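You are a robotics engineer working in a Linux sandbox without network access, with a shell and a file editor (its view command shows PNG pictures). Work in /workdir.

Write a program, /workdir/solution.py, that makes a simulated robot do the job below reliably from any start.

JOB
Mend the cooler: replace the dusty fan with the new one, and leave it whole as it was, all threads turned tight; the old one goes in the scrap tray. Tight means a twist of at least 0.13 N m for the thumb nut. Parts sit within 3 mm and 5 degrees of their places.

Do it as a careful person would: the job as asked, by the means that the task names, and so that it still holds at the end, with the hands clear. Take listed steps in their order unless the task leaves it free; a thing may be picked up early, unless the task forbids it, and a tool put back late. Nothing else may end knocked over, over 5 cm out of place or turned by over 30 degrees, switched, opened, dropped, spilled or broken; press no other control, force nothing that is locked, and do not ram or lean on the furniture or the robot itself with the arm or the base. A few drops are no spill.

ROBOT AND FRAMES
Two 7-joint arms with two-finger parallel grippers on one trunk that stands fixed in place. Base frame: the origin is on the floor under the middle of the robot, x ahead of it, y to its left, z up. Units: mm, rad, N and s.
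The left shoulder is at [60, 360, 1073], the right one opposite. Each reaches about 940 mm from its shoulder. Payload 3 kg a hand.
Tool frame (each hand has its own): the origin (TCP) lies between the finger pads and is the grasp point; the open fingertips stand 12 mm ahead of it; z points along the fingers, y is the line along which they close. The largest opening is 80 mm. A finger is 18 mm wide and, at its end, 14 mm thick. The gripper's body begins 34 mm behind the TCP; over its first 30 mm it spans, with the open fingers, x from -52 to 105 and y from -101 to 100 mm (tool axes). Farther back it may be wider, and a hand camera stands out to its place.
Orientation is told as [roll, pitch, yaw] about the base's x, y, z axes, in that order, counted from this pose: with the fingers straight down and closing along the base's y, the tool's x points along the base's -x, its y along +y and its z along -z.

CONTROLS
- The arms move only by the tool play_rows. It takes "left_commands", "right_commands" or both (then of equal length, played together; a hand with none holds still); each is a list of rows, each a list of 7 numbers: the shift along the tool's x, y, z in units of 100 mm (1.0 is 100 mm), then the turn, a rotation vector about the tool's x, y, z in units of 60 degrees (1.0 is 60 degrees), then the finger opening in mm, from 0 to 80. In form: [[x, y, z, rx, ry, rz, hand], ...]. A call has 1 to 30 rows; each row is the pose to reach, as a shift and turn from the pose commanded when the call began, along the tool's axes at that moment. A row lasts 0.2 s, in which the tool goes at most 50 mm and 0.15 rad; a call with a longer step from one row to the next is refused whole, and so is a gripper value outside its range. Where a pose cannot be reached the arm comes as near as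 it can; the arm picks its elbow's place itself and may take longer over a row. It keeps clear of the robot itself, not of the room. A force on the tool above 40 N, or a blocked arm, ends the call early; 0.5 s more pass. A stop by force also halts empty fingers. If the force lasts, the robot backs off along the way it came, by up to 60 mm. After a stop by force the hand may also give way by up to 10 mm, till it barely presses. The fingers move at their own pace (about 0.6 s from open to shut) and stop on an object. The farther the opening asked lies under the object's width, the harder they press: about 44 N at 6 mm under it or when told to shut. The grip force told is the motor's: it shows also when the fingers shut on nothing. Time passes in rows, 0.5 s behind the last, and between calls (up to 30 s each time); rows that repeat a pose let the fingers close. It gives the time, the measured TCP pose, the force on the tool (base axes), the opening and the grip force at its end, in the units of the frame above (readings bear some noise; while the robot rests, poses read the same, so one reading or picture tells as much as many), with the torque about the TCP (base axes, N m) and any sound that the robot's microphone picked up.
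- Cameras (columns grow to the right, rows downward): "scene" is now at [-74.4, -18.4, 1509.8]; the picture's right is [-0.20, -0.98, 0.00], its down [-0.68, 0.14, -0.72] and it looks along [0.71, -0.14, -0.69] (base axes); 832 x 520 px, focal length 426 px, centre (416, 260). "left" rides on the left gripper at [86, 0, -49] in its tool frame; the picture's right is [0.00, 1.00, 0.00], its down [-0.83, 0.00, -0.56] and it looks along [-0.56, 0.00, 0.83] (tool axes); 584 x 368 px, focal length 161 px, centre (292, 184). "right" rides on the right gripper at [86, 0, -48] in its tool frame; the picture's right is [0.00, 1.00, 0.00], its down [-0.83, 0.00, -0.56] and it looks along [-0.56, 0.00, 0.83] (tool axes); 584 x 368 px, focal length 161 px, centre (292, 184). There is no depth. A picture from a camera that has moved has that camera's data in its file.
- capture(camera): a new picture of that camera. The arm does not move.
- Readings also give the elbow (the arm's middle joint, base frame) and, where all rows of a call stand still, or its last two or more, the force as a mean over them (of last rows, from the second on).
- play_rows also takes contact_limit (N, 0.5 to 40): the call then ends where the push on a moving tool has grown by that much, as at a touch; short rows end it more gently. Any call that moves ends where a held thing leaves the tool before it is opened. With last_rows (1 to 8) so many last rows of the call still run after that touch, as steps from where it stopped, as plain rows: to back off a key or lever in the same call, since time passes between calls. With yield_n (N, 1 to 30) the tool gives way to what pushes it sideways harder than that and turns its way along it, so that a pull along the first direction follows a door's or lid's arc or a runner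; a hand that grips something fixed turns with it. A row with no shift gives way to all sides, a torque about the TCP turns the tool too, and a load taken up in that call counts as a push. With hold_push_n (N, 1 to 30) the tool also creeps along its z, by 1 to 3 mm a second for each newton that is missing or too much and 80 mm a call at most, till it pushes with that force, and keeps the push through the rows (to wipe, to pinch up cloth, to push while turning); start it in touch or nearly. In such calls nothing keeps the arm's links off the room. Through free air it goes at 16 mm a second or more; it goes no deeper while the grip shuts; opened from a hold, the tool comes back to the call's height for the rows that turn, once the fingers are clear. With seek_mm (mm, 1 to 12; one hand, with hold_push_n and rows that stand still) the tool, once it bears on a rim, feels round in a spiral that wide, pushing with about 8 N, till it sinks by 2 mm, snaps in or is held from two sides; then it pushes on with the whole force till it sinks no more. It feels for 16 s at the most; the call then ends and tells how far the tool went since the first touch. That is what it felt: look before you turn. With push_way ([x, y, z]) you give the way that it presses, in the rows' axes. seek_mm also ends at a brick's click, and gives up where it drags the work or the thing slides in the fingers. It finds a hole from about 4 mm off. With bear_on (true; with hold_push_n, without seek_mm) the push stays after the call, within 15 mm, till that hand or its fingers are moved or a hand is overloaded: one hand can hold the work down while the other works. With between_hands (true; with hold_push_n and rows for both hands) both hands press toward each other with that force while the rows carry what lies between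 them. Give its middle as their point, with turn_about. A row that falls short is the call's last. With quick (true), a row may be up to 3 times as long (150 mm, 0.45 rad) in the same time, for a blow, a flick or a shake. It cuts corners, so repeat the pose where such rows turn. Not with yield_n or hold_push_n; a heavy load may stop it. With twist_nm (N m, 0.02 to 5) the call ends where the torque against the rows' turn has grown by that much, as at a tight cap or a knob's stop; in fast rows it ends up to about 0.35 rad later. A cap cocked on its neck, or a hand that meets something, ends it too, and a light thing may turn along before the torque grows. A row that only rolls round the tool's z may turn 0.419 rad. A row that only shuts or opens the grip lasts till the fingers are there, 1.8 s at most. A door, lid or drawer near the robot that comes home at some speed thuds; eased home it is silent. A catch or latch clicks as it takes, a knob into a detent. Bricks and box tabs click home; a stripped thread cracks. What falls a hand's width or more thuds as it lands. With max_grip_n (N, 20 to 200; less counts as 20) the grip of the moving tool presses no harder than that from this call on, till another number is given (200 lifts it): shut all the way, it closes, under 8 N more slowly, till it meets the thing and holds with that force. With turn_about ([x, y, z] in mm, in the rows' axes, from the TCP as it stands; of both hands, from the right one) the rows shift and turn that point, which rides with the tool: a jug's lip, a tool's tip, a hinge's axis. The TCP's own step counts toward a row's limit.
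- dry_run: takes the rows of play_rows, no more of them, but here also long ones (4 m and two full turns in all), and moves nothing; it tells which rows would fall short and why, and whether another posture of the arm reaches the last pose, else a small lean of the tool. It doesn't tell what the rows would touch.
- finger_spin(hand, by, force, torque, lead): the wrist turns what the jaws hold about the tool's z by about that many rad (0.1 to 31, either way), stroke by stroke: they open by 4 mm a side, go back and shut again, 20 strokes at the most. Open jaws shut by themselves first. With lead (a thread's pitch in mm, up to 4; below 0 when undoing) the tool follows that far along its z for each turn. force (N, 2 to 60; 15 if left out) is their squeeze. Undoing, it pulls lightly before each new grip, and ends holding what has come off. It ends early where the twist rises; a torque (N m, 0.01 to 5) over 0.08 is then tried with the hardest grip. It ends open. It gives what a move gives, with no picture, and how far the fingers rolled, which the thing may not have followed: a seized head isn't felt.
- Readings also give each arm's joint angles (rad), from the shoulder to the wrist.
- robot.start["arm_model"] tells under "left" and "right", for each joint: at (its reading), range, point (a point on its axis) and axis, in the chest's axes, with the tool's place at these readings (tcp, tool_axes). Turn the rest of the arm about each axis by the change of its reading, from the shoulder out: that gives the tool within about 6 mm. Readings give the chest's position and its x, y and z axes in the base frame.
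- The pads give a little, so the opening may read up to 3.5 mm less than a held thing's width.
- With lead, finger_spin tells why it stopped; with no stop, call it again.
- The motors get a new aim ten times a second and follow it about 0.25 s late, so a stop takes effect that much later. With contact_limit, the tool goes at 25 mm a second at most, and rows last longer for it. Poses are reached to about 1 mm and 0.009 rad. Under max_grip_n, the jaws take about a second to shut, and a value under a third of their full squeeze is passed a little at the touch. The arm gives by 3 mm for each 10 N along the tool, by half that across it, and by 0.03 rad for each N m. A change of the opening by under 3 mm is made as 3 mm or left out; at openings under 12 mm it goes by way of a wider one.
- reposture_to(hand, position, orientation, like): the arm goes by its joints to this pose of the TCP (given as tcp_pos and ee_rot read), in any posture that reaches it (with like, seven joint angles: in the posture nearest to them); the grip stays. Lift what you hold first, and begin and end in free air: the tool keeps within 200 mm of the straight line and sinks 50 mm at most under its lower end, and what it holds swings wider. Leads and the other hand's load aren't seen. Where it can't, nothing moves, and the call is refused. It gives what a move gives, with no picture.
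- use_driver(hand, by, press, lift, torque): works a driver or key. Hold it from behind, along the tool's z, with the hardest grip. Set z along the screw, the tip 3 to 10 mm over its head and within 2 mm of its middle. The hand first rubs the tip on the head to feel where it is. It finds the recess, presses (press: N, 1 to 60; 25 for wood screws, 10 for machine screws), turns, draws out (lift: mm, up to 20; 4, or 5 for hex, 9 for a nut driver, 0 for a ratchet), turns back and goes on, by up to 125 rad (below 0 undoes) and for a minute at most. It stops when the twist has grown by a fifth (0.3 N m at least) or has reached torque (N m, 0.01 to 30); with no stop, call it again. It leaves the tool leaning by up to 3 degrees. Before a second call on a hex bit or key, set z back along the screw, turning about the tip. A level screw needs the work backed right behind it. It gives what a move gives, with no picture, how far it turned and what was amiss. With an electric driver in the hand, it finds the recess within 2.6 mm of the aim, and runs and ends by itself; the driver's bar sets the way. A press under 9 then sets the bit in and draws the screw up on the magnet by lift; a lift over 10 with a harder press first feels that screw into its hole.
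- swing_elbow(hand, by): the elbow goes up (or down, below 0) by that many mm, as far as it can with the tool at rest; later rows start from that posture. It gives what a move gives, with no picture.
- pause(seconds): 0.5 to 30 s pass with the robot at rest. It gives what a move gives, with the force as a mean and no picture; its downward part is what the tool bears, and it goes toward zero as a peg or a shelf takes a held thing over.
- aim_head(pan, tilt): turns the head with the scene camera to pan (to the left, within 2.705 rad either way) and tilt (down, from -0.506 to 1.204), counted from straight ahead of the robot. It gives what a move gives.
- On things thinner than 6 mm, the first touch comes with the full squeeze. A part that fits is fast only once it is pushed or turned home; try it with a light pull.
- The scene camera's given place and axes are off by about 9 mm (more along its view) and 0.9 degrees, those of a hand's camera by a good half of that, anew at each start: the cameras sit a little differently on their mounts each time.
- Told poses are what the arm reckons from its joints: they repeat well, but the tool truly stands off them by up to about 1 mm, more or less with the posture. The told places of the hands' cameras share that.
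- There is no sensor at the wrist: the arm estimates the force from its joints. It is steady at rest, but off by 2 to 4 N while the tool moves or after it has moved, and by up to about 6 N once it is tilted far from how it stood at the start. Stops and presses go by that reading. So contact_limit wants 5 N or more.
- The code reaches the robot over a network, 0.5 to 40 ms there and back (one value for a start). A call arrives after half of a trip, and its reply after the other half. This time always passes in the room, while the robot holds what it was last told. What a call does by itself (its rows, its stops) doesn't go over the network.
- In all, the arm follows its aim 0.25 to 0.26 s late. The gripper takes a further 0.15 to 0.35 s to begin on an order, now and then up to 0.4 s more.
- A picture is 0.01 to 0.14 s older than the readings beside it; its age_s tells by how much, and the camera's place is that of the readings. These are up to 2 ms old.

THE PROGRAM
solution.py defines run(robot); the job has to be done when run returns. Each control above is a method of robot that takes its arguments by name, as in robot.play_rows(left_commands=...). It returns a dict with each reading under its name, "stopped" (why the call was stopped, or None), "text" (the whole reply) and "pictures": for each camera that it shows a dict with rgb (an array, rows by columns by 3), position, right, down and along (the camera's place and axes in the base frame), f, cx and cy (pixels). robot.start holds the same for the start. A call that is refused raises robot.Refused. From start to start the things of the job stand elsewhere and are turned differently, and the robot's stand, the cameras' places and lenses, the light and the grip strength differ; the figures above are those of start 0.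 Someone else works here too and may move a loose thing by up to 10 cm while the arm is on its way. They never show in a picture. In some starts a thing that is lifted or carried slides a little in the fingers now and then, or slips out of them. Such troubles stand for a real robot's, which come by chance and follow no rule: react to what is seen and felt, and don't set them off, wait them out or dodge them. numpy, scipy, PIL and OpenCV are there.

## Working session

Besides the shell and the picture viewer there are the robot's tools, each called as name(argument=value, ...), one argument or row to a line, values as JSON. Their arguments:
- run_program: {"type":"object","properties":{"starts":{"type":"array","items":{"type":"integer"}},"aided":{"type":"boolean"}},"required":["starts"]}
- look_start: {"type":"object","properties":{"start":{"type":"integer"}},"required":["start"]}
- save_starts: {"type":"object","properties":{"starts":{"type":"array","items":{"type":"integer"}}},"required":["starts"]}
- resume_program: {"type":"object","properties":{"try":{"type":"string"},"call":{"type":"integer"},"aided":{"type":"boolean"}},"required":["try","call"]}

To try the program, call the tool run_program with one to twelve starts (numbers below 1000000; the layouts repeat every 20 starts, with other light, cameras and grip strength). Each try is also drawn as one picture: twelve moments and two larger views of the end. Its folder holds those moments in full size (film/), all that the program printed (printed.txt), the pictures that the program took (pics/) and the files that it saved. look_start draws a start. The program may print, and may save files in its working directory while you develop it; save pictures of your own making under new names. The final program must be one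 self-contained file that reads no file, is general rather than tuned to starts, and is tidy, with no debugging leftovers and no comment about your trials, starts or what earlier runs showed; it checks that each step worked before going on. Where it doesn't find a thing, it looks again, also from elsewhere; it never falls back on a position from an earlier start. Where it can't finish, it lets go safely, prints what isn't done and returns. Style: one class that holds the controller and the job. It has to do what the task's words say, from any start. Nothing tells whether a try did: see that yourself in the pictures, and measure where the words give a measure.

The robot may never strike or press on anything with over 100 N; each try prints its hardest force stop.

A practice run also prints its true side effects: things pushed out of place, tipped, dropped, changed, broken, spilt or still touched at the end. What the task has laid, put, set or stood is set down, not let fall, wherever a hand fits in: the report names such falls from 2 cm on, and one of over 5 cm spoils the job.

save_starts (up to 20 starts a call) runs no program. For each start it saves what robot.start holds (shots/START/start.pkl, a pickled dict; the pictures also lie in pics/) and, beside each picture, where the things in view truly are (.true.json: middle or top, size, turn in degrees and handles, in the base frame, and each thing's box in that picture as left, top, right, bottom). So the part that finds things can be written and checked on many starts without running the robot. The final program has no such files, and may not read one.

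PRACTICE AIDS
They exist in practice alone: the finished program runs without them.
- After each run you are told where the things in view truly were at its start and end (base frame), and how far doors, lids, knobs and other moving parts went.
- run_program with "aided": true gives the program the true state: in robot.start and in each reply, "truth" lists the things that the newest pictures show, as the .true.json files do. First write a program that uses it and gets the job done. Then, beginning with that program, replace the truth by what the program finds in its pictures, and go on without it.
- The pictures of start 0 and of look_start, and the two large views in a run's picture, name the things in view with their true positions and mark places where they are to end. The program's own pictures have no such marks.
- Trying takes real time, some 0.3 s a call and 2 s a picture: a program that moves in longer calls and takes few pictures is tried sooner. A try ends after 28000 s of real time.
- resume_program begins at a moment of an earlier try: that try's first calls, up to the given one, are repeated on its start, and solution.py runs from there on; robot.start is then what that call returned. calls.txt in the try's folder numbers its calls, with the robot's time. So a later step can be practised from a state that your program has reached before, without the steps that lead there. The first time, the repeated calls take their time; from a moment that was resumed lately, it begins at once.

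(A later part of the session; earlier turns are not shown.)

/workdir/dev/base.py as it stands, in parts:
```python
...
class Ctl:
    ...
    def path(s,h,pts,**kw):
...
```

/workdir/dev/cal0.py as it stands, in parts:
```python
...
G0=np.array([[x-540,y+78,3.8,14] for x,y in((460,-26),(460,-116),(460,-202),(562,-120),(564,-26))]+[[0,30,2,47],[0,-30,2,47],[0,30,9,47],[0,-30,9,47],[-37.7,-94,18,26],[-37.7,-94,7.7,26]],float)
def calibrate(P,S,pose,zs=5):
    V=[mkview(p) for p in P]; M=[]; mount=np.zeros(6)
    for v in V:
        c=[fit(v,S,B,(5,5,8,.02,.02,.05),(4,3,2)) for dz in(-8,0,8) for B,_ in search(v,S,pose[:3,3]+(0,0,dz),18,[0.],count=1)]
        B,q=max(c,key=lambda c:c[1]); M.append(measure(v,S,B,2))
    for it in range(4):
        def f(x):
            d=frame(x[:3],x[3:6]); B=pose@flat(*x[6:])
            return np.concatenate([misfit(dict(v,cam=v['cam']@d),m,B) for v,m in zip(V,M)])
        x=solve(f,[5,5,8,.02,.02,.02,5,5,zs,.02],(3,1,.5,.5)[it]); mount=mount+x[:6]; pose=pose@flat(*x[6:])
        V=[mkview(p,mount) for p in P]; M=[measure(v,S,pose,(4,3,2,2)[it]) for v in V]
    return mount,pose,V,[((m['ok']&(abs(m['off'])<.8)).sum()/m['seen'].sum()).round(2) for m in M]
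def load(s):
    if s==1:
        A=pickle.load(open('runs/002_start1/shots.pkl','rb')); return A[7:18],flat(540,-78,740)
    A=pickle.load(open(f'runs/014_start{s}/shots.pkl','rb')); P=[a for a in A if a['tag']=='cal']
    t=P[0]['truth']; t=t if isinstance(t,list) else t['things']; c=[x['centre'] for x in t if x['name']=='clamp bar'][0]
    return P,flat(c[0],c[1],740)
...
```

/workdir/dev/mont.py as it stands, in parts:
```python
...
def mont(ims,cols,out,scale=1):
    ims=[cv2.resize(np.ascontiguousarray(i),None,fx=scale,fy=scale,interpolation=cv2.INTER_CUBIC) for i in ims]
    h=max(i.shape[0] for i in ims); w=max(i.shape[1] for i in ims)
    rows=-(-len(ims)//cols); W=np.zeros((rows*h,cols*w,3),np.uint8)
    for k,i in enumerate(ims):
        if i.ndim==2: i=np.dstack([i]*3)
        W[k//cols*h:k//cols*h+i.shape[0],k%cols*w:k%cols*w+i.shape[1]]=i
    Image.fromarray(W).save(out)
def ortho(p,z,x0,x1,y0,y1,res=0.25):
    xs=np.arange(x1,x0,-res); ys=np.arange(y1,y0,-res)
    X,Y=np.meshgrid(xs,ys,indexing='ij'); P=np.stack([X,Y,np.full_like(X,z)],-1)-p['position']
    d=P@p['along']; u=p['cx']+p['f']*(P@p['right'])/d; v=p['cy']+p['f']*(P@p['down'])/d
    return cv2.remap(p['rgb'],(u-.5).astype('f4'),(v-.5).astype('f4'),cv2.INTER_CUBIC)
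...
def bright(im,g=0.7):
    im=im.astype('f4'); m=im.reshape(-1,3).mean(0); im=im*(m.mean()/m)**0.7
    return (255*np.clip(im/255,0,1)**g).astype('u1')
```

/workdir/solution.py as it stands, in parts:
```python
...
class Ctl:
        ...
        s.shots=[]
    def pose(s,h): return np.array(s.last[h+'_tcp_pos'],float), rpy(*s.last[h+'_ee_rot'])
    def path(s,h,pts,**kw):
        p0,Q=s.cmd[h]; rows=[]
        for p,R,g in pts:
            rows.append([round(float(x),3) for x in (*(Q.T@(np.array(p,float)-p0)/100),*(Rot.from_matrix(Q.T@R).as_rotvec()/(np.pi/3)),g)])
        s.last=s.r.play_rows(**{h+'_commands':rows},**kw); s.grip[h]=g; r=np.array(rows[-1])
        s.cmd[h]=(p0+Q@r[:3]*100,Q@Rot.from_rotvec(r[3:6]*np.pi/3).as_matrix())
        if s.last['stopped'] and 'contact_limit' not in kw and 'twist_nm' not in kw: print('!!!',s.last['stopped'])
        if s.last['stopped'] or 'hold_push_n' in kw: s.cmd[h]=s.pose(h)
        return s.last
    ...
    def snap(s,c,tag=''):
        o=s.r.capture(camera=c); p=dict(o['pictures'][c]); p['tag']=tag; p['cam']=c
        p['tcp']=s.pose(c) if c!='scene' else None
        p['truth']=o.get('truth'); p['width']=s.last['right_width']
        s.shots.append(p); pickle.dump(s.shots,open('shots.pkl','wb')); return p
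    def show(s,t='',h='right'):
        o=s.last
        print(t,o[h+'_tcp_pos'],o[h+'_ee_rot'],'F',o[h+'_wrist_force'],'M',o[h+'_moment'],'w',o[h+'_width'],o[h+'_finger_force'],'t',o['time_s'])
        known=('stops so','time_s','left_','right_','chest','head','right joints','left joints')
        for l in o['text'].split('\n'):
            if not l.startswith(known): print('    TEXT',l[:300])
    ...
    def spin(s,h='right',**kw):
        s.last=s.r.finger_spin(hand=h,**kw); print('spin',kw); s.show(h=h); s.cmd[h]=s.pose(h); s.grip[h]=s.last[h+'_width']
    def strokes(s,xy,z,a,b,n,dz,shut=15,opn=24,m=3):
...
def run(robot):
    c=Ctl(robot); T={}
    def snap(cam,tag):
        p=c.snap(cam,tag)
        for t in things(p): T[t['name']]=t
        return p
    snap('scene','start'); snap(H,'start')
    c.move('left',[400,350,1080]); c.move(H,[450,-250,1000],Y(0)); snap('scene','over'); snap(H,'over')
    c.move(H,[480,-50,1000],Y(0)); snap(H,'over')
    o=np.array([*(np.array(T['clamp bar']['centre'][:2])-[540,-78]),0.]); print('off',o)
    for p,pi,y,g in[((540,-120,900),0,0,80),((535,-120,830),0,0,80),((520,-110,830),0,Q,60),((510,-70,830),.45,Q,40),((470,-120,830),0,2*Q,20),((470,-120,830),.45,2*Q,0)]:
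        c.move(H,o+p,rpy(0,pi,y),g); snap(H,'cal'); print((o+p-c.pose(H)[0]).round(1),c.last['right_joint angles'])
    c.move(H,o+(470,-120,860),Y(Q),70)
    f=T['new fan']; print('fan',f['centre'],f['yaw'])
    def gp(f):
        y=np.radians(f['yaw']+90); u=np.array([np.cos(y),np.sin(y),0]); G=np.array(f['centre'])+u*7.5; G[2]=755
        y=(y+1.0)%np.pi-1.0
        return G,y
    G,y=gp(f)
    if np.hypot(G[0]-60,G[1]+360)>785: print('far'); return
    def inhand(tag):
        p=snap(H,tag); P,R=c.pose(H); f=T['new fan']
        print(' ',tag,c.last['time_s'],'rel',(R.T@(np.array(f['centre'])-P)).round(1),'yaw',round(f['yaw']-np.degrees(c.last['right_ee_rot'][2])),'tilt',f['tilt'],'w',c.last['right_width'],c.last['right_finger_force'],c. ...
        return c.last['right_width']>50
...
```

View /workdir/v/a.png

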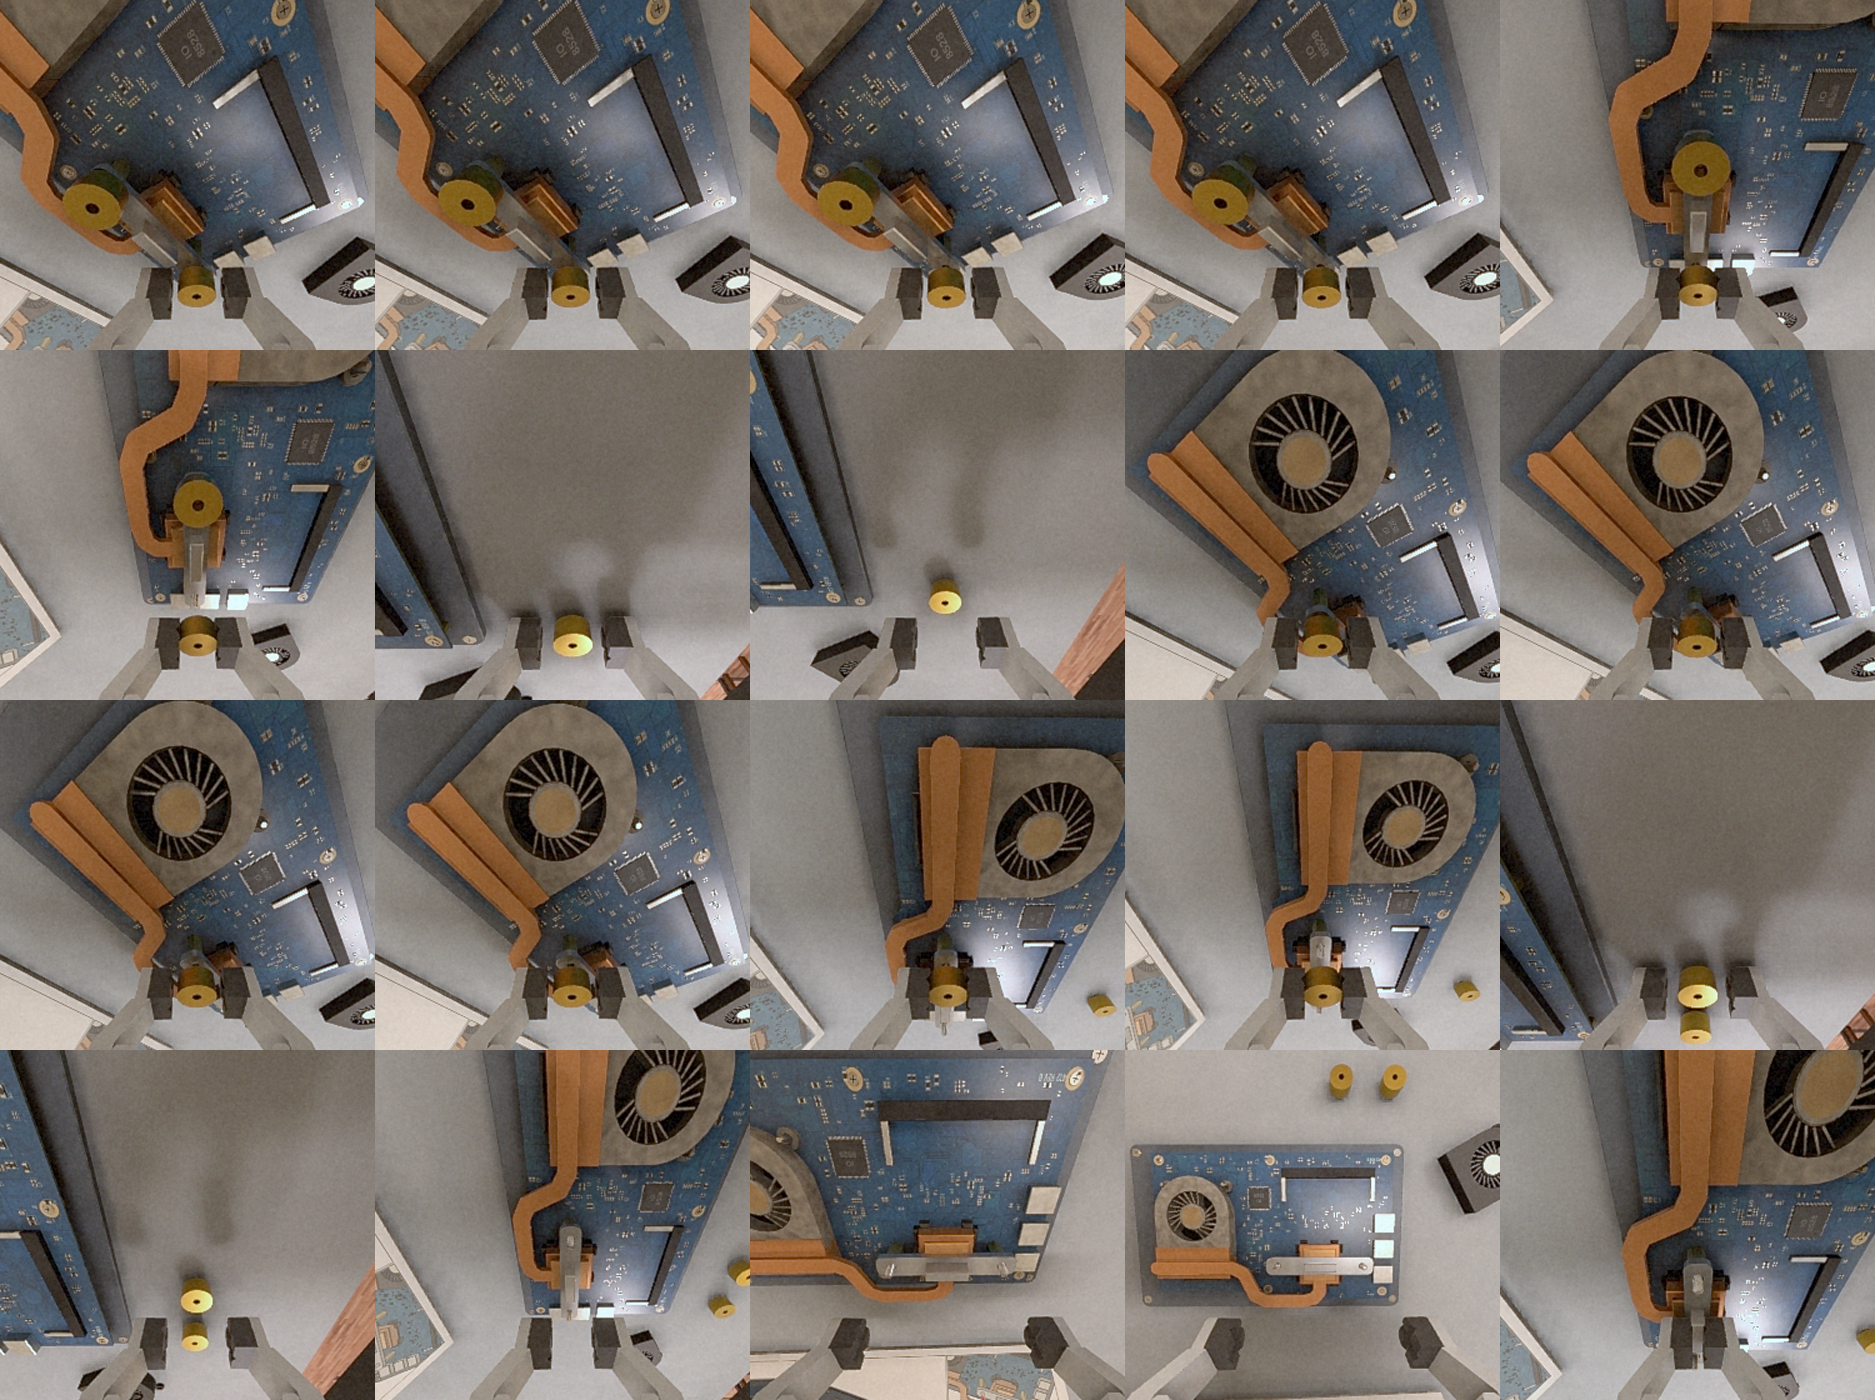

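```bash
cd /workdir; cat > /tmp/ls.py <<'E'
import sys,pickle
sys.path.insert(0,'dev')
from mont import *
A=pickle.load(open(f'runs/008_start1/shots.pkl','rb')); B=pickle.load(open(f'runs/009_start1/shots.pkl','rb'))
mont([bright(A[22]['rgb'][130:270,222:362]),bright(A[16]['rgb'][130:270,222:362]),bright(B[8]['rgb'][130:270,330:470]),bright(B[7]['rgb'][110:250,330:470]),bright(B[6]['rgb'][150:290,330:470]),bright(A[18]['rgb'][130:270,222:362])],3,'v/a.png',4)
E
python /tmp/ls.py
```

```text
(no output)
```

View /workdir/v/a.png

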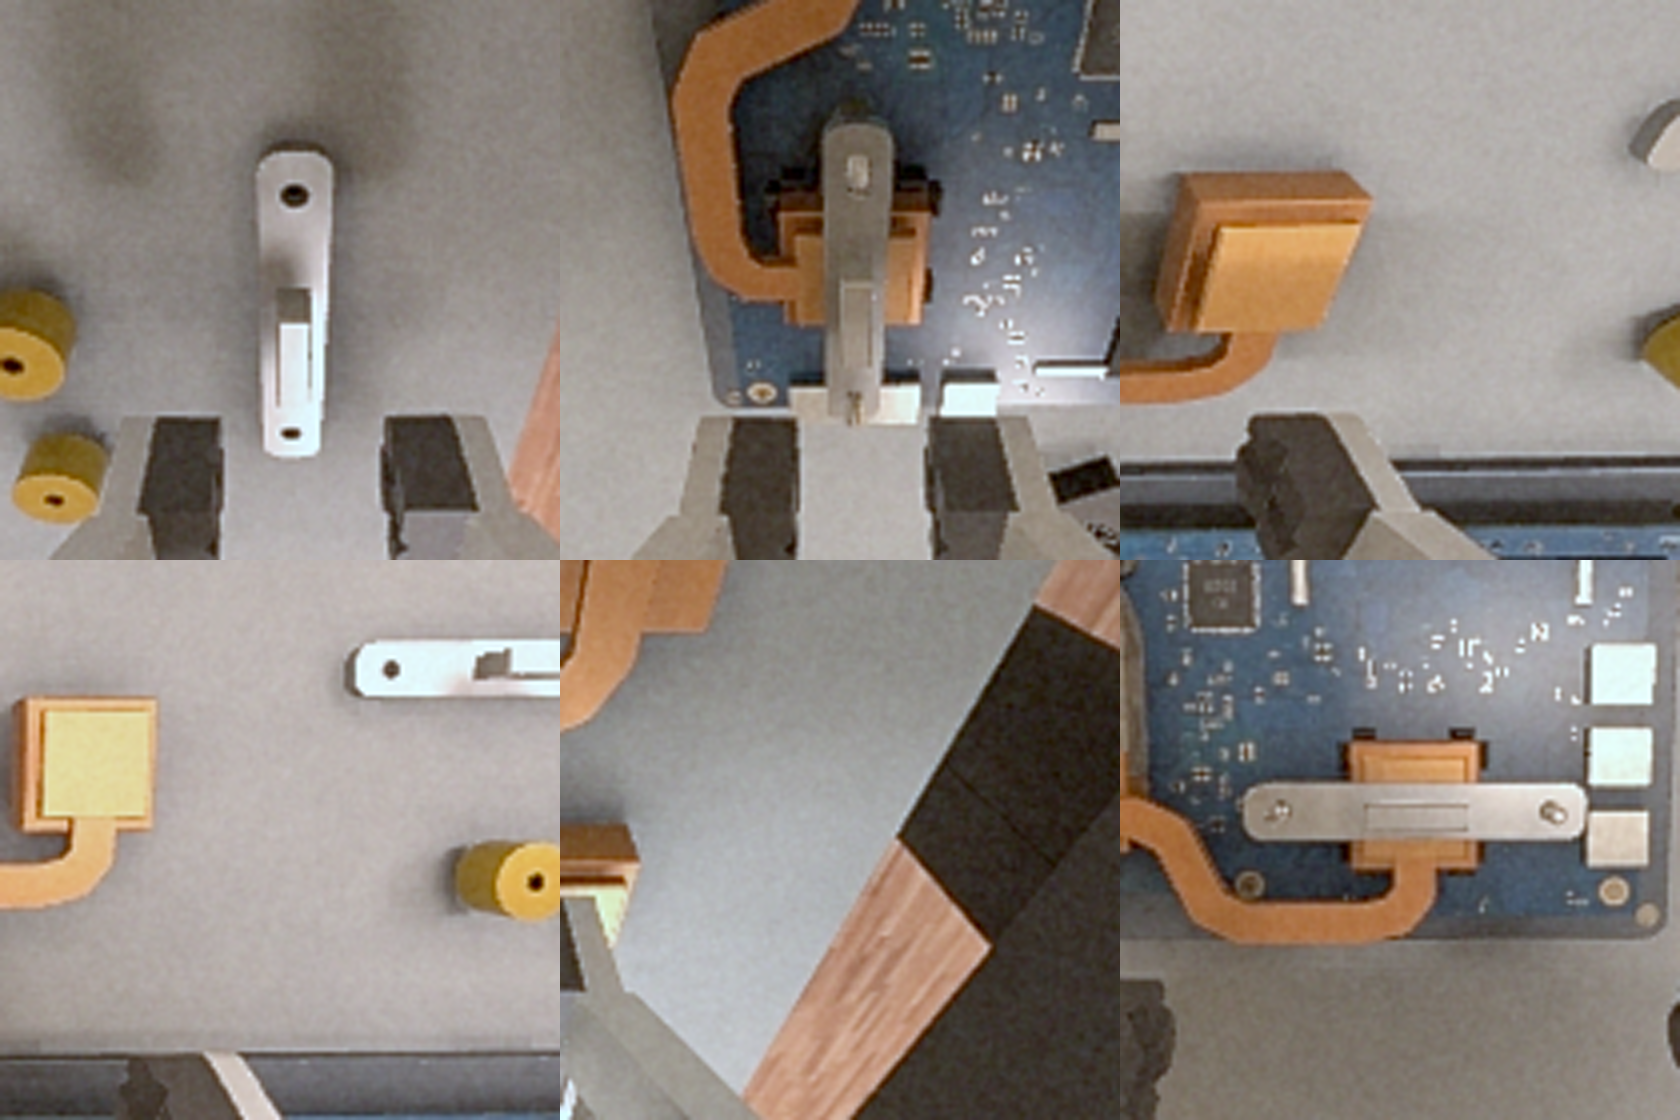

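```bash
cd /workdir; cp solution.py dev/exp014.py; cat > dev/main.py <<'E'
"""Mends a laptop cooler: takes it apart, swaps the dusty fan for the new one and rebuilds it.

Poses are 4 x 4 matrices in the base frame (mm, rad). A hand's pose has its origin at the TCP, z up
along the fingers, y along their closing line and the camera on its -x side. The board's pose has
its origin on the table, midway between the two studs. Things are found by fitting their known
edges to the pictures of the hand's camera.
"""
from types import SimpleNamespace

import cv2
import numpy as np
from numpy import pi
from numpy.linalg import inv, norm
from scipy.spatial.transform import Rotation


# ---------------------------------------------------------------------------------------- poses

def frame(shift=(0, 0, 0), turn=(0, 0, 0)):
    pose = np.eye(4)
    pose[:3, :3], pose[:3, 3] = Rotation.from_rotvec(turn).as_matrix(), shift
    return pose


def place(x, y, z, yaw=0.0, pitch=0.0):
    return frame((x, y, z), (0, 0, yaw)) @ frame(turn=(0, pitch, 0))


def above(pose, height):
    return frame((0, 0, height)) @ pose


def apply(pose, points):
    return np.asarray(points, float) @ pose[:3, :3].T + pose[:3, 3]


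def heading(pose):
    return np.arctan2(pose[1, 0], pose[0, 0])


def between(start, end):
    """The shift and the turn that lead from one pose to another, in the first one's axes."""
    step = inv(start) @ end
    return step[:3, 3], Rotation.from_matrix(step[:3, :3]).as_rotvec()


def apart(one, other):
    return norm(one[:2, 3] - other[:2, 3])


# --------------------------------------------------------------------------------------- shapes
# A shape has one row for each edge point: x, y, z, the outward normal, the height of the wall
# under the edge, and a tint: weights on the log of r, g and b that score higher inside than out.

BRIGHT, DARK = (0.33, 0.33, 0.33), (-0.33, -0.33, -0.33)
YELLOW, COPPER, BLUE, RED = (0.4, 0.5, -0.9), (0.9, 0, -0.9), (-1, 0, 1), (1, -0.5, -0.5)


def line(corners, z, tint, wall=0, gap=2):
    """Edge points along a line that runs anticlockwise round a face."""
    corners, rows = np.array(corners, float), []
    for start, end in zip(corners, corners[1:]):
        length = norm(end - start)
        way, count = (end - start) / length, max(1, round(length / gap))
        rows += [[*(start + way * length * (k + 0.5) / count), z, way[1], -way[0], wall, *tint]
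                 for k in range(count)]
    return np.array(rows)


def box(x0, x1, y0, y1, z, tint, wall=0, gap=2):
    return line([(x0, y0), (x1, y0), (x1, y1), (x0, y1), (x0, y0)], z, tint, wall, gap)


def ring(x, y, radius, z, tint, count, wall=0, arc=(0, 2 * pi)):
    angles = arc[0] + (np.arange(count) + 0.5) / count * (arc[1] - arc[0])
    return np.array([[x + radius * c, y + radius * s, z, c, s, wall, *tint]
                     for c, s in zip(np.cos(angles), np.sin(angles))])


def moved(shape, shift):
    return shape + np.r_[shift, np.zeros(6)]


def fan_case(tint, wall):
    return np.vstack([line([(-2, -27), (29, -27), (29, 27), (-2, 27)], 12, tint, wall, 3),
                      ring(-2, 0, 27, 12, tint, 24, wall, (pi / 2, 3 * pi / 2))])


NUT = np.vstack([ring(0, 0, 9.15, 13, YELLOW, 28, wall=13), ring(0, 0, 1.9, 13, DARK, 12)])
BAR = np.vstack([line([(6, -34), (6, 34), (3, 37.5), (-3, 37.5), (-6, 34), (-6, -34), (-3, -37.5),
                       (3, -37.5), (6, -34)], 4, BRIGHT, gap=3),
                 ring(0, 30, 2.3, 4, DARK, 12), ring(0, -30, 2.3, 4, DARK, 12)])
PIPE = np.vstack([
    line([(6.3, -65), (9, -59), (26, -50.5), (31.3, -41), (31.3, -10), (27.5, 0), (20, 4.5)],
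         16, COPPER, 3),
    line([(19, -5), (22.3, -11), (22.3, -38), (19.5, -44), (3, -52), (-2.7, -64)], 16, COPPER, 3),
    line([(15, 15), (-15, 15), (-15, -15), (15, -15)], 12, COPPER, 9.5),
    line([(-6, -67), (-14, -67), (-14, -121), (-6, -121)], 13, COPPER, 1)])
NEW_FAN = np.vstack([fan_case(DARK, 12), ring(0, 0, 8, 11, BRIGHT, 28)])
OLD_FAN = np.vstack([fan_case(BRIGHT, 0), ring(0, 0, 18, 12, DARK, 36),
                     ring(0, 0, 9.3, 11, BRIGHT, 20)])
TRAY = box(-55, 55, -60, 60, 22, RED, wall=22, gap=4)

SCREW_PADS = [(-80, 52), (-80, -38), (-80, -124), (22, -42), (24, 52)]
BOARD_MARKS = np.vstack([ring(x, y, 3.75, 13.8, BRIGHT, 14) for x, y in SCREW_PADS]
                        + [moved(NUT, (0, y, 34)) for y in (30, -30)]
                        + [moved(OLD_FAN[-56:], (-36, -94, 14))])
BOARD = np.vstack([box(-86, 30, -131, 57, 14, BLUE, gap=6), moved(PIPE[::2], (0, 0, 14)),
                   BOARD_MARKS[70:]])


# -------------------------------------------------------------------------------------- pictures

def project(view, points):
    local = apply(inv(view.camera), points)
    return local[..., :2] / np.maximum(local[..., 2:], 1) * view.focal + view.centre


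def sample(image, pixels, mode=cv2.INTER_LINEAR):
    grid = np.asarray(pixels, np.float32).reshape(len(pixels), -1, 2)
    return cv2.remap(image, grid, None, mode).reshape(pixels.shape[:-1] + image.shape[2:])


def tone(rgb):
    return np.log(np.maximum(rgb, 0) + 12)


def plan_view(view, centre, z, cells, cell):
    """The picture and its mask, redrawn on a level plane: rows along x, columns along y."""
    steps = np.arange(-cells, cells + 1) * cell
    points = np.stack(np.broadcast_arrays(centre[0] + steps[:, None], centre[1] + steps, z), -1)
    pixels = project(view, points)
    return sample(view.rgb, pixels), sample(view.mask, pixels, cv2.INTER_NEAREST)


def search(view, shape, centre, span, yaws, cell, count):
    """The likeliest level poses of a shape within span of a centre, by edge correlation."""
    rim, cells = int(norm(shape[:, :2], axis=1).max() / cell) + 3, int(span / cell)
    size, layers = cv2.getOptimalDFTSize(2 * (cells + rim) + 1), []
    for key in np.unique(shape[:, [2, 6, 7, 8]], axis=0):
        image, mask = plan_view(view, centre, centre[2] + key[0], cells + rim, cell)
        slope = -np.dstack(np.gradient(cv2.GaussianBlur(tone(image) @ key[1:], (0, 0), 1)))
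        slope *= cv2.erode(mask, np.ones((7, 7)))[..., None] / (norm(slope, axis=2)[..., None] + 0.04)
        layers.append((shape[(shape[:, [2, 6, 7, 8]] == key).all(1)],
                       np.fft.rfft2(slope, (size, size), (0, 1))))
    scores = []
    for yaw in yaws:
        turn, total = place(0, 0, 0, yaw)[:2, :2].T, 0
        for edges, spectrum in layers:
            stencil = np.zeros((size, size, 2))
            np.add.at(stencil, tuple(np.round(edges[:, :2] @ turn / cell).astype(int).T),
                      edges[:, 3:5] @ turn)
            total = total + (spectrum * np.fft.rfft2(stencil, axes=(0, 1)).conj()).sum(2)
        scores.append(np.fft.irfft2(total, (size, size))[rim:rim + 2 * cells + 1,
                                                         rim:rim + 2 * cells + 1])
    best, which, poses = np.max(scores, 0), np.argmax(scores, 0), []
    for _ in range(count):
        i, j = np.unravel_index(best.argmax(), best.shape)
        poses.append(place(*(centre + np.array([i - cells, j - cells, 0]) * cell), yaws[which[i, j]]))
        best[max(0, i - 6):i + 7, max(0, j - 6):j + 7] = -np.inf
    return poses


def trace(view, shape, pose, reach):
    """Looks up to reach pixels across each of a shape's edge points for the edge in the picture."""
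    points, normals = shape[:, :3].copy(), np.c_[shape[:, 3:5], np.zeros(len(shape))]
    facing = ((apply(inv(pose), view.camera[:3, 3]) - points) * normals).sum(1) > 0
    points[:, 2] -= shape[:, 5] * facing
    pixels = project(view, apply(pose, points))
    along = project(view, apply(pose, points + 0.1 * np.cross((0, 0, 1), normals))) - pixels
    along /= norm(along, axis=1)[:, None] + 1e-12
    across = along[:, ::-1] * (1, -1)
    outward = project(view, apply(pose, points + 0.1 * normals)) - pixels
    across *= np.sign((outward * across).sum(1))[:, None]

    offsets = np.arange(-reach - 1.5, reach + 1.6, 0.25)
    strip = pixels[:, None] + across[:, None] * offsets[:, None]
    seen = sample(view.mask, strip, cv2.INTER_NEAREST).all(1)
    colours = sum(sample(view.rgb, strip + side * along[:, None], cv2.INTER_CUBIC)
                  for side in (-0.7, 0.7)) / 2
    tints = (tone(colours) * shape[:, None, 6:]).sum(2)
    drops, offsets, each = tints[:, :-8] - tints[:, 8:], offsets[4:-4], np.arange(len(shape))
    peak = (drops * (1 - 0.4 * (offsets / reach) ** 2))[:, 2:-2].argmax(1) + 2
    contrast = drops[each, peak]

    # Blur mixes colours linearly, so the edge's exact place is taken from the plain colours.
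    steps = colours[:, :-8] - colours[:, 8:]
    steps = (steps * steps[each, peak][:, None]).sum(2)
    for _ in range(3):
        peak = np.clip(peak + steps[each[:, None], peak[:, None] + (-1, 0, 1)].argmax(1) - 1,
                       1, len(offsets) - 2)
    before, top, after = (steps[each, peak + k] for k in (-1, 0, 1))
    bend = np.minimum(before - 2 * top + after, -1e-9)
    offset = offsets[peak] + 0.25 * np.clip(0.5 * (before - after) / bend, -1, 1)

    weights = (seen & (contrast > 0.12)) * np.minimum(1, contrast / 0.4)
    return SimpleNamespace(
        points=points, pixels=pixels + across * offset[:, None], across=across * weights[:, None],
        quality=((weights > 0) & (abs(offset) < 0.8)).sum() / max(seen.sum(), len(shape) / 2))


def misfit(view, edges, pose):
    return ((project(view, apply(pose, edges.points)) - edges.pixels) * edges.across).sum(1)


def solve(residuals, spread, outlier):
    """Robust least squares, for unknowns that are expected to lie within their spread of zero."""
    spread, x, unit = np.array(spread, float), np.zeros(len(spread)), np.eye(len(spread))
    for _ in range(5):
        errors = residuals(x * spread)
        slopes = np.array([(residuals((x + 1e-3 * e) * spread) - errors) / 1e-3 for e in unit])
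        weighted = slopes * 4 / (1 + (errors / outlier) ** 2)
        x -= np.linalg.solve(weighted @ slopes.T + unit, weighted @ errors + x)
    return x * spread


def fit(views, shape, pose, spread):
    """Refines a pose; gives it with the share of edge points that the poorest view bears out."""
    for reach in (4, 3, 2, 1.5):
        traces = [trace(view, shape, pose, reach) for view in views]

        def residuals(x):
            trial = pose @ frame(x[:3], x[3:])
            return np.concatenate([misfit(*pair, trial) for pair in zip(views, traces)])

        step = solve(residuals, spread, reach / 4)
        pose = pose @ frame(step[:3], step[3:])
    return pose, min(trace(view, shape, pose, 2).quality for view in views)


def best_fit(views, shape, poses, spread):
    return max((fit(views, shape, pose, spread) for pose in poses),
               key=lambda result: result[1], default=(None, 0))


# ---------------------------------------------------------------------------------- the cooler

def thing(name, shape, grips, seat=None, turns=(0,), **traits):
    """A thing of the job. Grips are (hand's pose on it, width, jaws' opening); the first ones that
    share a width serve at the seat. Turns are those that leave the thing the same."""
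    defaults = dict(
        seat_gap=grips[0][2],  # the jaws' opening where it sits on the board
        catch=0,               # how high it stays when it misses its pins or studs
        play=1,                # how far off it may be lowered onto them
        thread=0,              # how high it stands at the start of its thread
        rock=0.002,            # how far it may lean where it lies
        pose=None, held=None)
    return SimpleNamespace(name=name, shape=shape, grips=grips, seat=seat, turns=turns,
                           **{**defaults, **traits})


NUT_GRIPS = [(place(0, 0, 14.3, pi / 2), 18, 34)]
BAR_GRIPS = [(place(0, 0, 17.5, pi / 2), 6, 24)]
PIPE_GRIPS = [(place(26.8, -26, 21, pi / 2), 9, 24)]
FAN_GRIPS = ([(place(8, 0, 15, yaw), 54, 70) for yaw in (0, pi)]
             + [(place(0, 0, 15, yaw), 58, 74) for yaw in (pi / 2, -pi / 2)])
PLATE = ((-97, -150), (40, 68), 30)  # low corner, high corner and height, on the board
STUDS = ((-3, -33), (3, 33), 43)
TRAY_FLOOR = 4

TABLE_GUESS = 740
SHOULDERS = {"left": (60, 360), "right": (60, -360)}
REACH = (270, 795)
DOWN = np.diag([-1.0, 1, -1, 1])  # from a hand's pose to the robot's tool frame, and back
HAND_OUTLINE = [(-105, -20, 34), (-105, 20, 34)] + [(x, y, 34) for x in (-20, 20)
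                                                    for y in (-100, -50, 0, 50, 100)]

OVERVIEWS = [(480, -150), (560, -40), (420, -280), (420, 20)]
CALIBRATION_VIEWS = [(-15, 50, 100), (-15, -140, 100), (-70, -90, 80), (-10, -10, 95, pi / 2),
                     (-110, 10, 95, pi / 2, 0.3), (-70, -42, 90, pi, 0.45), (-70, -20, 80, pi),
                     (-20, -70, 90, pi / 2)]
LOOKOUTS = [(-40, -40, 170), (-20, 140, 170), (-20, -200, 170), (-130, -120, 170), (-130, 100, 170),
            (20, 260, 170), (-60, 0, 120, pi / 2), (-60, -60, 120, pi)]
MAP_CELLS, MAP_CELL = 150, 3.0

STROKE, PITCH, TIGHT = 1.2, 0.7, (0.18, 0.15)
PECKS = [(0, 0)] + [(r * np.cos(a), r * np.sin(a)) for r in (1, 2)
                    for a in np.arange(6 * r) * pi / 3 / r]
GOOD_FIT, TRIES = 0.55, 6


class CoolerRepair:
    """Drives the arms and does the job, one checked step after the other."""

    def __init__(self, robot):
        self.robot, self.reading = robot, robot.start
        self.aim, self.jaws = {}, {}
        for self.hand in SHOULDERS:
            self.adopt_reading()
        self.mount = {hand: np.eye(4) for hand in SHOULDERS}
        self.board, self.load = place(0, 0, TABLE_GUESS), None
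        self.room = self.tall = self.map_centre = None

        self.nuts = [thing(f"{side} thumb nut", NUT, NUT_GRIPS, place(0, y, 34),
                           np.arange(8) * pi / 4, seat_gap=24, catch=4.3, play=1.3, thread=4.3)
                     for side, y in (("left", 30), ("right", -30))]
        self.bar = thing("clamp bar", BAR, BAR_GRIPS, place(0, 0, 30), (0, pi), seat_gap=20,
                         catch=12.4, play=1.3)
        self.pipe = thing("heat pipe", PIPE, PIPE_GRIPS, place(0, 0, 14), seat_gap=13.5, catch=4,
                          rock=0.03)
        self.old_fan = thing("dusty fan", OLD_FAN, FAN_GRIPS, place(-36, -94, 14), seat_gap=66)
        self.new_fan = thing("new fan", NEW_FAN, FAN_GRIPS, self.old_fan.seat, seat_gap=66,
                             catch=9, play=0.8)
        self.tray = thing("scrap tray", TRAY, [(place(-30, 0, 70), 0, 80)], turns=(0, pi))
        self.things = [*self.nuts, self.bar, self.pipe, self.old_fan, self.new_fan, self.tray]

    # ------------------------------------------------------------------------------------ the job

    def run(self):
        steps = [("find the cooler, the new fan and the tray", self.get_bearings)]
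        steps += [(f"take off the {part.name}", self.take_off, part)
                  for part in (*self.nuts, self.bar, self.pipe)]
        steps += [("put the dusty fan in the scrap tray", self.scrap, self.old_fan)]
        steps += [(f"fit the {part.name}", self.put_on, part)
                  for part in (self.new_fan, self.pipe, self.bar)]
        steps += [(f"tighten the {nut.name}", self.screw_on, nut) for nut in self.nuts[::-1]]
        steps += [("check the whole", self.inspect)]
        try:
            while steps:
                _, action, *arguments = steps[0]
                action(*arguments)
                steps.pop(0)
            print("Done: the cooler has its new fan and the dusty one lies in the scrap tray.")
        except (RuntimeError, self.robot.Refused) as trouble:
            print(f"Stopped: {trouble}. Not done: {'; '.join(step[0] for step in steps)}.")
        try:
            self.withdraw()
        except (RuntimeError, self.robot.Refused) as trouble:
            print(f"The hand is not back at rest: {trouble}.")

    def get_bearings(self):
        self.hand = "left"
        self.change_to("right")
        self.find_board()
        self.calibrate()
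        for part in (*self.nuts, self.bar, self.pipe, self.old_fan):
            part.pose = self.board @ part.seat
        view = self.survey()
        for sought in (self.tray, self.new_fan):
            self.hunt(sought, view)

    def take_off(self, part):
        """Takes a part off the board, undoing it if it is a nut, and lays it on the table."""
        self.survey()
        for _ in range(TRIES):
            self.locate(part)
            if self.skyline(part, part.pose, 0) < PLATE[2]:
                return
            if self.pick(part):
                self.lay_aside(part)
        raise RuntimeError(f"the {part.name} would not come off")

    def scrap(self, part):
        self.survey()
        for _ in range(TRIES):
            self.locate(self.tray)
            self.locate(part)
            if self.in_tray(part):
                return
            if self.pick(part):
                spots = [self.tray.pose @ place(0, 0, TRAY_FLOOR, turn) for turn in self.tray.turns]
                spot = min(spots, key=lambda pose: self.strain(pose @ part.held))
                if self.hand != "right" or not self.set_down(part, spot):
                    self.lay_aside(part)
        raise RuntimeError(f"the {part.name} did not get into the tray")

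    def put_on(self, part):
        """Brings a part to its seat; one that won't go in is laid down and gripped afresh."""
        self.survey()
        for _ in range(2 * TRIES):
            self.locate(part)
            if self.seated(part, part.thread):
                return
            if self.pick(part):
                fit_grip = self.hand == "right" and self.load_width == part.grips[0][1]
                if not (fit_grip and self.insert(part)):
                    self.lay_aside(part)
        raise RuntimeError(f"the {part.name} would not go into its place")

    def screw_on(self, nut):
        for _ in range(3):
            self.put_on(nut)
            tight = self.reach_for(nut, STROKE / 2) and self.tighten(nut)
            self.locate(nut)
            if tight and self.seated(nut):
                return
            if tight:
                self.take_off(nut)
        raise RuntimeError(f"the {nut.name} did not come tight")

    def inspect(self):
        for part in (*self.nuts, self.pipe, self.new_fan):
            self.locate(part)
            if not self.seated(part):
                raise RuntimeError(f"the {part.name} is out of its place")
        self.scrap(self.old_fan)

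    def withdraw(self):
        """Sets down whatever is still held and takes the hand away."""
        if self.load:
            part, pose = self.load, self.aim[self.hand]
            self.feel_down(above(pose, -self.height(pose @ inv(part.held))), np.inf)
            self.release(part, part.seat_gap)
        self.rest()

    def seated(self, part, rise=0):
        shift, turn = between(self.board @ part.seat, part.pose)
        turned = min(abs((turn[2] + same + pi) % (2 * pi) - pi) for same in part.turns)
        return (norm(shift[:2]) < 2.2 and -1.5 < shift[2] < rise + 1.5
                and part.pose[2, 2] > np.cos(0.06) and (turned < 0.06 or part.thread > 0))

    def in_tray(self, part):
        points = apply(inv(self.tray.pose) @ part.pose, part.shape[:, :3])
        return (abs(points) < TRAY[:, :3].max(0)).all()

    # ----------------------------------------------------------------------------------- handling

    def choose_grip(self, part):
        """The hand, turn and grip that suit a part best as it lies."""
        if part.seat is not None and self.seated(part, part.thread):
            turn = min(part.turns, key=lambda t: -np.cos(heading(part.pose) + t - heading(self.board)))
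            return "right", turn, (*part.grips[0][:2], part.seat_gap)

        def cost(option):
            hand, turn, (grip, width, gap) = option
            pose = part.pose @ place(0, 0, 0, turn) @ grip
            fingers = [(x, side * (gap / 2 + y), 0) for x in (-9, 0, 9) for y in (0, 8, 16)
                       for side in (-1, 1)]
            blocked = self.skyline(part, pose, 1, fingers) > self.height(pose) - 12
            return (self.strain(pose, hand) + self.crowding(pose) / 4 + 8 * blocked
                    + 4 * (hand != "right") + 3 * (width != part.grips[0][1])
                    + 5 * sum(np.allclose(pose, failed, atol=3) and pose[:2, 0] @ failed[:2, 0] > 0.9
                              for failed in self.failed_grips))

        return min(((hand, turn, grip) for hand in SHOULDERS for turn in part.turns
                    for grip in part.grips), key=cost)

    def reach_for(self, part, roll=0.0):
        """Brings the open fingers down round a part. False if they meet something on the way."""
        hand, turn, (part.held, self.load_width, gap) = self.choose_grip(part)
        part.pose = part.pose @ place(0, 0, 0, turn)
        pose = part.pose @ part.held @ place(0, 0, 0, roll)
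        self.change_to(hand)
        self.travel(above(pose, 20), gap)
        self.settle(above(pose, 20))
        if self.move([pose], step=3, contact_limit=8):
            return True
        self.failed_grips.append(pose)
        self.move([above(pose, 30)], step=10)
        return False

    def pick(self, part):
        """Grips a part and lifts it free with a light pull. False if it is not in the hand then."""
        threaded = part.thread > 0 and self.seated(part, part.thread)
        if not self.reach_for(part, -STROKE / 2 * threaded):
            return False
        gap = self.jaws[self.hand]
        if threaded:
            self.turn_nut(part, 1, self.strokes_to(part, part.thread) + 4)
            self.move([self.aim[self.hand] @ place(0, 0, 0, STROKE / 2)])
        self.set_jaws(0)
        self.load = part
        if self.holding() and self.check_hold(part):
            lifted = self.move([above(self.aim[self.hand], 8)], step=1.5, contact_limit=8)
            if lifted and self.holding():
                return True
        self.release(part, gap)
        return False

    def check_hold(self, part):
        """Works out how a part lies in the shut fingers, which centre it and square it up."""
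        shift, _ = between(part.pose @ part.held, self.told())
        part.held = part.held @ place(shift[0], 0, shift[2])
        expected = self.told() @ inv(part.held)
        pose, quality = fit([self.look()], part.shape, expected, (3, 3, 0.01, 1e-4, 1e-4, 0.01))
        return self.hand != "right" or (quality > 0.35 and apart(pose, expected) < 2.5)

    def holding(self):
        if self.load and abs(self.reading[self.hand + "_width"] - self.load_width + 1) > 2.5:
            self.load.pose = self.told() @ inv(self.load.held)
            self.load = None
        return self.load is not None

    def release(self, part, gap):
        part.pose, self.load = self.told() @ inv(part.held), None
        self.set_jaws(gap)
        self.move([above(self.aim[self.hand], 30)], step=10)

    def carry(self, part, target):
        """Carries a part to a place over the target, only as high as things on the way ask."""
        start, end = self.spell(self.aim[self.hand]), self.spell(target @ part.held)
        count = int(max(norm(end[:2] - start[:2]) / 15, abs(end[3] - start[3]) / 0.1)) + 2
        hands = [place(*row) for row in np.linspace(start, end, count)]
        loads = [pose @ inv(part.held) for pose in hands]
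        needs = [max(self.skyline(part, pose, 22) + 8, 26) for pose in loads]
        path = [above(hands[k], max(needs[max(0, k - 1):k + 2]) - self.height(loads[k]))
                for k in range(count)]
        self.move(path, step=20)
        return self.holding()

    def feel_down(self, pose, slow):
        """Lowers the hand till it bears on something; gives its height over the pose then."""
        height = self.aim[self.hand][2, 3] - pose[2, 3]
        while height > -5:
            steps = []
            while height > -5 and len(steps) < 30:
                height -= 4 if height > slow + 4 else 1.5
                steps.append((above(pose, height), self.jaws[self.hand]))
            if not self.play(steps, contact_limit=7):
                break
        return self.told()[2, 3] - pose[2, 3]

    def set_down(self, part, spot):
        """Sets the held part down at a spot. False if it is lost or something is in the way."""
        if not self.carry(part, spot):
            return False
        gap = self.feel_down(spot @ part.held, 8)
        if not self.holding() or gap > 7:
            return False
        self.release(part, self.load_width + 12)
        return True

    def lay_aside(self, part):
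        """Lays the held part on a free spot of the table. If it is lost, the hand only opens."""
        tried = []
        while self.holding():
            if len(tried) == 4:
                raise RuntimeError(f"the {part.name} could not be laid down")
            tried.append(self.free_spot(part, tried))
            self.set_down(part, tried[-1])

    def insert(self, part):
        """Lowers the held part into its seat, trying round about if it stays up on the pins."""
        seat = above(self.board @ part.seat, part.thread)
        if not self.carry(part, seat):
            return False
        for x, y in PECKS[:7 if part.rock > 0.01 else None]:
            pose = seat @ place(x * part.play, y * part.play, 0) @ part.held
            self.settle(above(pose, part.catch + 6))
            gap = self.feel_down(pose, np.inf)
            if not self.holding():
                return False
            if gap < 0.55 * part.catch:
                self.release(part, part.seat_gap)
                return True
            self.move([above(pose, part.catch + 6)], step=5)
        return False

    def strokes_to(self, nut, rise):
        now = between(self.board @ nut.seat, nut.pose)[0][2]
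        return round(abs(rise - now) / PITCH * 2 * pi / STROKE)

    def turn_nut(self, nut, way, strokes):
        """Turns a nut by short strokes that keep the fingers off the bar: way 1 undoes it."""
        seat, squeeze = self.board @ nut.seat, 12 if way > 0 else 15
        for _ in range(0, strokes, 3):
            start, steps, rise = self.aim[self.hand], [], 0
            for _ in range(3):
                now = between(seat, nut.pose)[0][2]
                lead = np.clip(now + way * PITCH * STROKE / 2 / pi, 0, nut.thread) - now
                steps += [(start @ place(0, 0, rise + lead * k / 3, way * STROKE * k / 3), squeeze)
                          for k in range(4)]
                rise, nut.pose = rise + lead, above(nut.pose, lead)
                steps += [(start @ place(0, 0, rise, way * STROKE * k / 3), nut.seat_gap)
                          for k in range(3, -1, -1)]
            if not self.play(steps):
                raise RuntimeError(f"the hand met something while it turned the {nut.name}")

    def tighten(self, nut):
        """Runs a nut down, then turns it till the wrist feels the twist. True if it did."""
        self.turn_nut(nut, -1, self.strokes_to(nut, 0) - 4)
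        start, tight = self.aim[self.hand], False
        for twist in [TIGHT[0]] * 12 + [TIGHT[1]] * 3:
            self.move([start])
            self.reading = self.robot.finger_spin(hand=self.hand, by=STROKE, force=25,
                                                  torque=twist, lead=PITCH)
            self.adopt_reading()
            tight = "rose to the torque" in (self.reading["stopped"] or "")
            if tight:
                break
        self.move([above(self.aim[self.hand], 30)], step=10)
        return tight

    # -------------------------------------------------------------------------------------- sight

    def look(self):
        """A picture of the working hand's camera, with that hand masked out."""
        picture = self.robot.capture(camera=self.hand)["pictures"][self.hand]
        axes = Rotation.from_matrix(np.array([picture[k] for k in ("right", "down", "along")]).T)
        view = SimpleNamespace(
            rgb=np.asarray(picture["rgb"], np.float32), focal=picture["f"],
            camera=frame(picture["position"], axes.as_rotvec()) @ self.mount[self.hand],
            centre=np.array([picture["cx"], picture["cy"]]) - 0.5,
            mask=np.ones(np.shape(picture["rgb"])[:2], np.uint8))
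        half = self.reading[self.hand + "_width"] / 2
        hulls = [[(x, y, z) for x in (-22, 30) for y in (-104, 104) for z in (33, 45)]]
        for side in (-1, 1):
            hulls.append([(x, side * (half + y), z) for x in (-10, 10) for y in (0.5, 16)
                          for z in (-13, 12)])
            hulls.append([(x, side * (half + y), z) for x in (-13, 12)
                          for y, z in ((5, 5), (19, 5), (12, 45), (46, 45))])
        for hull in hulls:
            pixels = project(view, apply(self.told(), hull)).round().astype(np.int32)
            cv2.fillConvexPoly(view.mask, cv2.convexHull(pixels), 0)
        return view

    def look_from(self, pose, jaws=80):
        """A picture from a pose, or from nearer the shoulder if the hand has no room there."""
        self.change_to("right")
        for _ in range(40):
            out = np.r_[pose[:2, 3] - SHOULDERS["right"], 0]
            if norm(out) < REACH[0]:
                pose = frame(out * 8 / norm(out)) @ pose
            elif norm(out) > REACH[1] or self.crowding(pose) > 0:
                pose = frame(-out * 8 / norm(out)) @ pose
        self.travel(pose, jaws)
        return self.look()

    def find_board(self):
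        for x, y in OVERVIEWS:
            view = self.look_from(place(x, y, TABLE_GUESS + 260))
            guess = search(view, BOARD, (x + 120, y, TABLE_GUESS), 280,
                           np.arange(-0.6, 0.61, 0.1), 3, 1)[0]
            view = self.look_from(guess @ place(-20, -40, 160))
            poses = search(view, BOARD, guess[:3, 3], 45,
                           heading(guess) + np.arange(-0.12, 0.13, 0.04), 1.5, 2)
            pose, quality = best_fit([view], BOARD_MARKS, poses, (5, 5, 8, 0.02, 0.02, 0.05))
            if quality > GOOD_FIT:
                self.board = place(*pose[:2, 3], TABLE_GUESS, heading(pose))
                return
        raise RuntimeError("the cooler is not in sight")

    def calibrate(self):
        """Finds the board's pose and the camera's true seat on the hand, from views all round."""
        views, traces = [], []
        for spot in CALIBRATION_VIEWS:
            view = self.look_from(self.board @ place(*spot))
            poses = [search(view, BOARD_MARKS, above(self.board, z)[:3, 3], 32,
                            heading(self.board) + np.array([-0.04, 0, 0.04]), 1, 1)[0]
                     for z in (-10, 0, 10)]
            pose, quality = best_fit([view], BOARD_MARKS, poses, (5, 5, 8, 0.02, 0.02, 0.05))
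            if quality > GOOD_FIT:
                views.append(view)
                traces.append(trace(view, BOARD_MARKS, pose, 2))
        if len(views) < 5:
            raise RuntimeError("the cooler could not be measured")

        def residuals(x):
            error, board = frame(x[:3], x[3:6]), self.board @ place(*x[6:])
            return np.concatenate([
                misfit(SimpleNamespace(**{**vars(view), "camera": view.camera @ error}), edges, board)
                for view, edges in zip(views, traces)])

        for outlier in (5, 1, 0.5, 0.5):
            step = solve(residuals, (5, 5, 8, 0.02, 0.02, 0.02, 8, 8, 5, 0.04), outlier)
            self.mount["right"] = self.mount["right"] @ frame(step[:3], step[3:6])
            self.board = self.board @ place(*step[6:])
            for view in views:
                view.camera = view.camera @ frame(step[:3], step[3:6])
            if outlier < 5:
                traces = [trace(view, BOARD_MARKS, self.board, 2) for view in views]
        if np.median([edges.quality for edges in traces]) < GOOD_FIT:
            raise RuntimeError("the views of the cooler do not agree")

    def locate(self, sought):
        """Measures where a thing lies from two close views, and hunts for it if it has gone."""
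        for _ in range(TRIES):
            hand, turn, (grip, _, gap) = self.choose_grip(sought)
            known = sought.pose
            pose = known @ place(0, 0, 0, turn) @ grip
            pose = place(*pose[:3, 3], heading(pose) if hand == "right" else 0)
            views = [self.look_from(pose @ place(50, 0, 55), max(gap, 50)),
                     self.look_from(above(pose, 30), max(gap, 50))]
            spread = (5, 5, 2, sought.rock, sought.rock, 1e-4 if sought.thread else 0.1)
            level = place(*known[:3, 3], heading(known))
            pose, quality = best_fit(views, sought.shape, [level] + search(
                views[0], sought.shape, level[:3, 3], 15, self.yaws(sought, heading(known), 0.3),
                1, 1), spread)
            if quality < GOOD_FIT:
                leaning = (5, 5, 5, 0.1, 0.1, spread[5])
                pose, quality = best_fit(views, sought.shape, [known, pose], leaning)
            if quality < GOOD_FIT:
                self.hunt(sought, views[0])
                continue
            sought.pose = pose
            if apart(pose, known) < 8 or hand != "right":
                return
        raise RuntimeError(f"the {sought.name} could not be measured")

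    def hunt(self, sought, view):
        """Looks for a thing in a picture, then from one lookout after the other."""
        near = self.board if sought.pose is None else sought.pose
        lookouts = sorted((self.board @ place(*spot) for spot in LOOKOUTS),
                          key=lambda pose: apart(pose, near))
        others = [other.pose for other in self.things if other is not sought
                  and other.pose is not None and other.shape is sought.shape]
        span = 330 if sought.pose is None else 150
        for lookout in [None] + lookouts:
            if lookout is not None:
                view, near, span = self.look_from(lookout), lookout, 200
            poses = [pose for z in (0, 14) for pose in search(
                view, sought.shape, (*near[:2, 3], self.board[2, 3] + z), span,
                self.yaws(sought, 0, pi), max(1.5, span / 130), 3)
                if all(apart(pose, other) > 15 for other in others)]
            spread = (5, 5, 1, 0.002, 0.002, 1e-4 if sought.thread else 0.1)
            pose, quality = best_fit([view], sought.shape, poses, spread)
            if quality > GOOD_FIT:
                sought.pose = pose
                return
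        raise RuntimeError(f"the {sought.name} is not in sight")

    def yaws(self, sought, middle, half):
        if sought.thread:
            return [heading(self.board)]
        half = min(half, pi / len(sought.turns))
        return middle + np.linspace(-half, half, 2 * int(half / 0.11) + 1)

    # ---------------------------------------------------------------------------------- the table

    def survey(self):
        """Maps how much bare table lies round each place, and where big things stand up."""
        view = self.look_from(self.board @ place(-70, 0, 250))
        self.map_centre, self.failed_grips = self.board[:2, 3], []
        image, mask = plan_view(view, self.map_centre, self.board[2, 3], MAP_CELLS, MAP_CELL)
        tones = cv2.GaussianBlur(tone(image), (0, 0), 1)
        brightness = tones.mean(2)
        border = apply(self.board, box(-120, 60, -170, 100, 0, DARK)[:, :3])
        table = np.median(tones[self.cells(border)], 0)
        hue = norm(tones - brightness[..., None] - table + table.mean(), axis=2)
        plain = (mask > 0) & (hue < 0.12) & (norm(np.gradient(brightness), axis=0) < 0.035)
        _, labels = cv2.connectedComponents(cv2.erode(plain.astype(np.uint8), np.ones((3, 3))))
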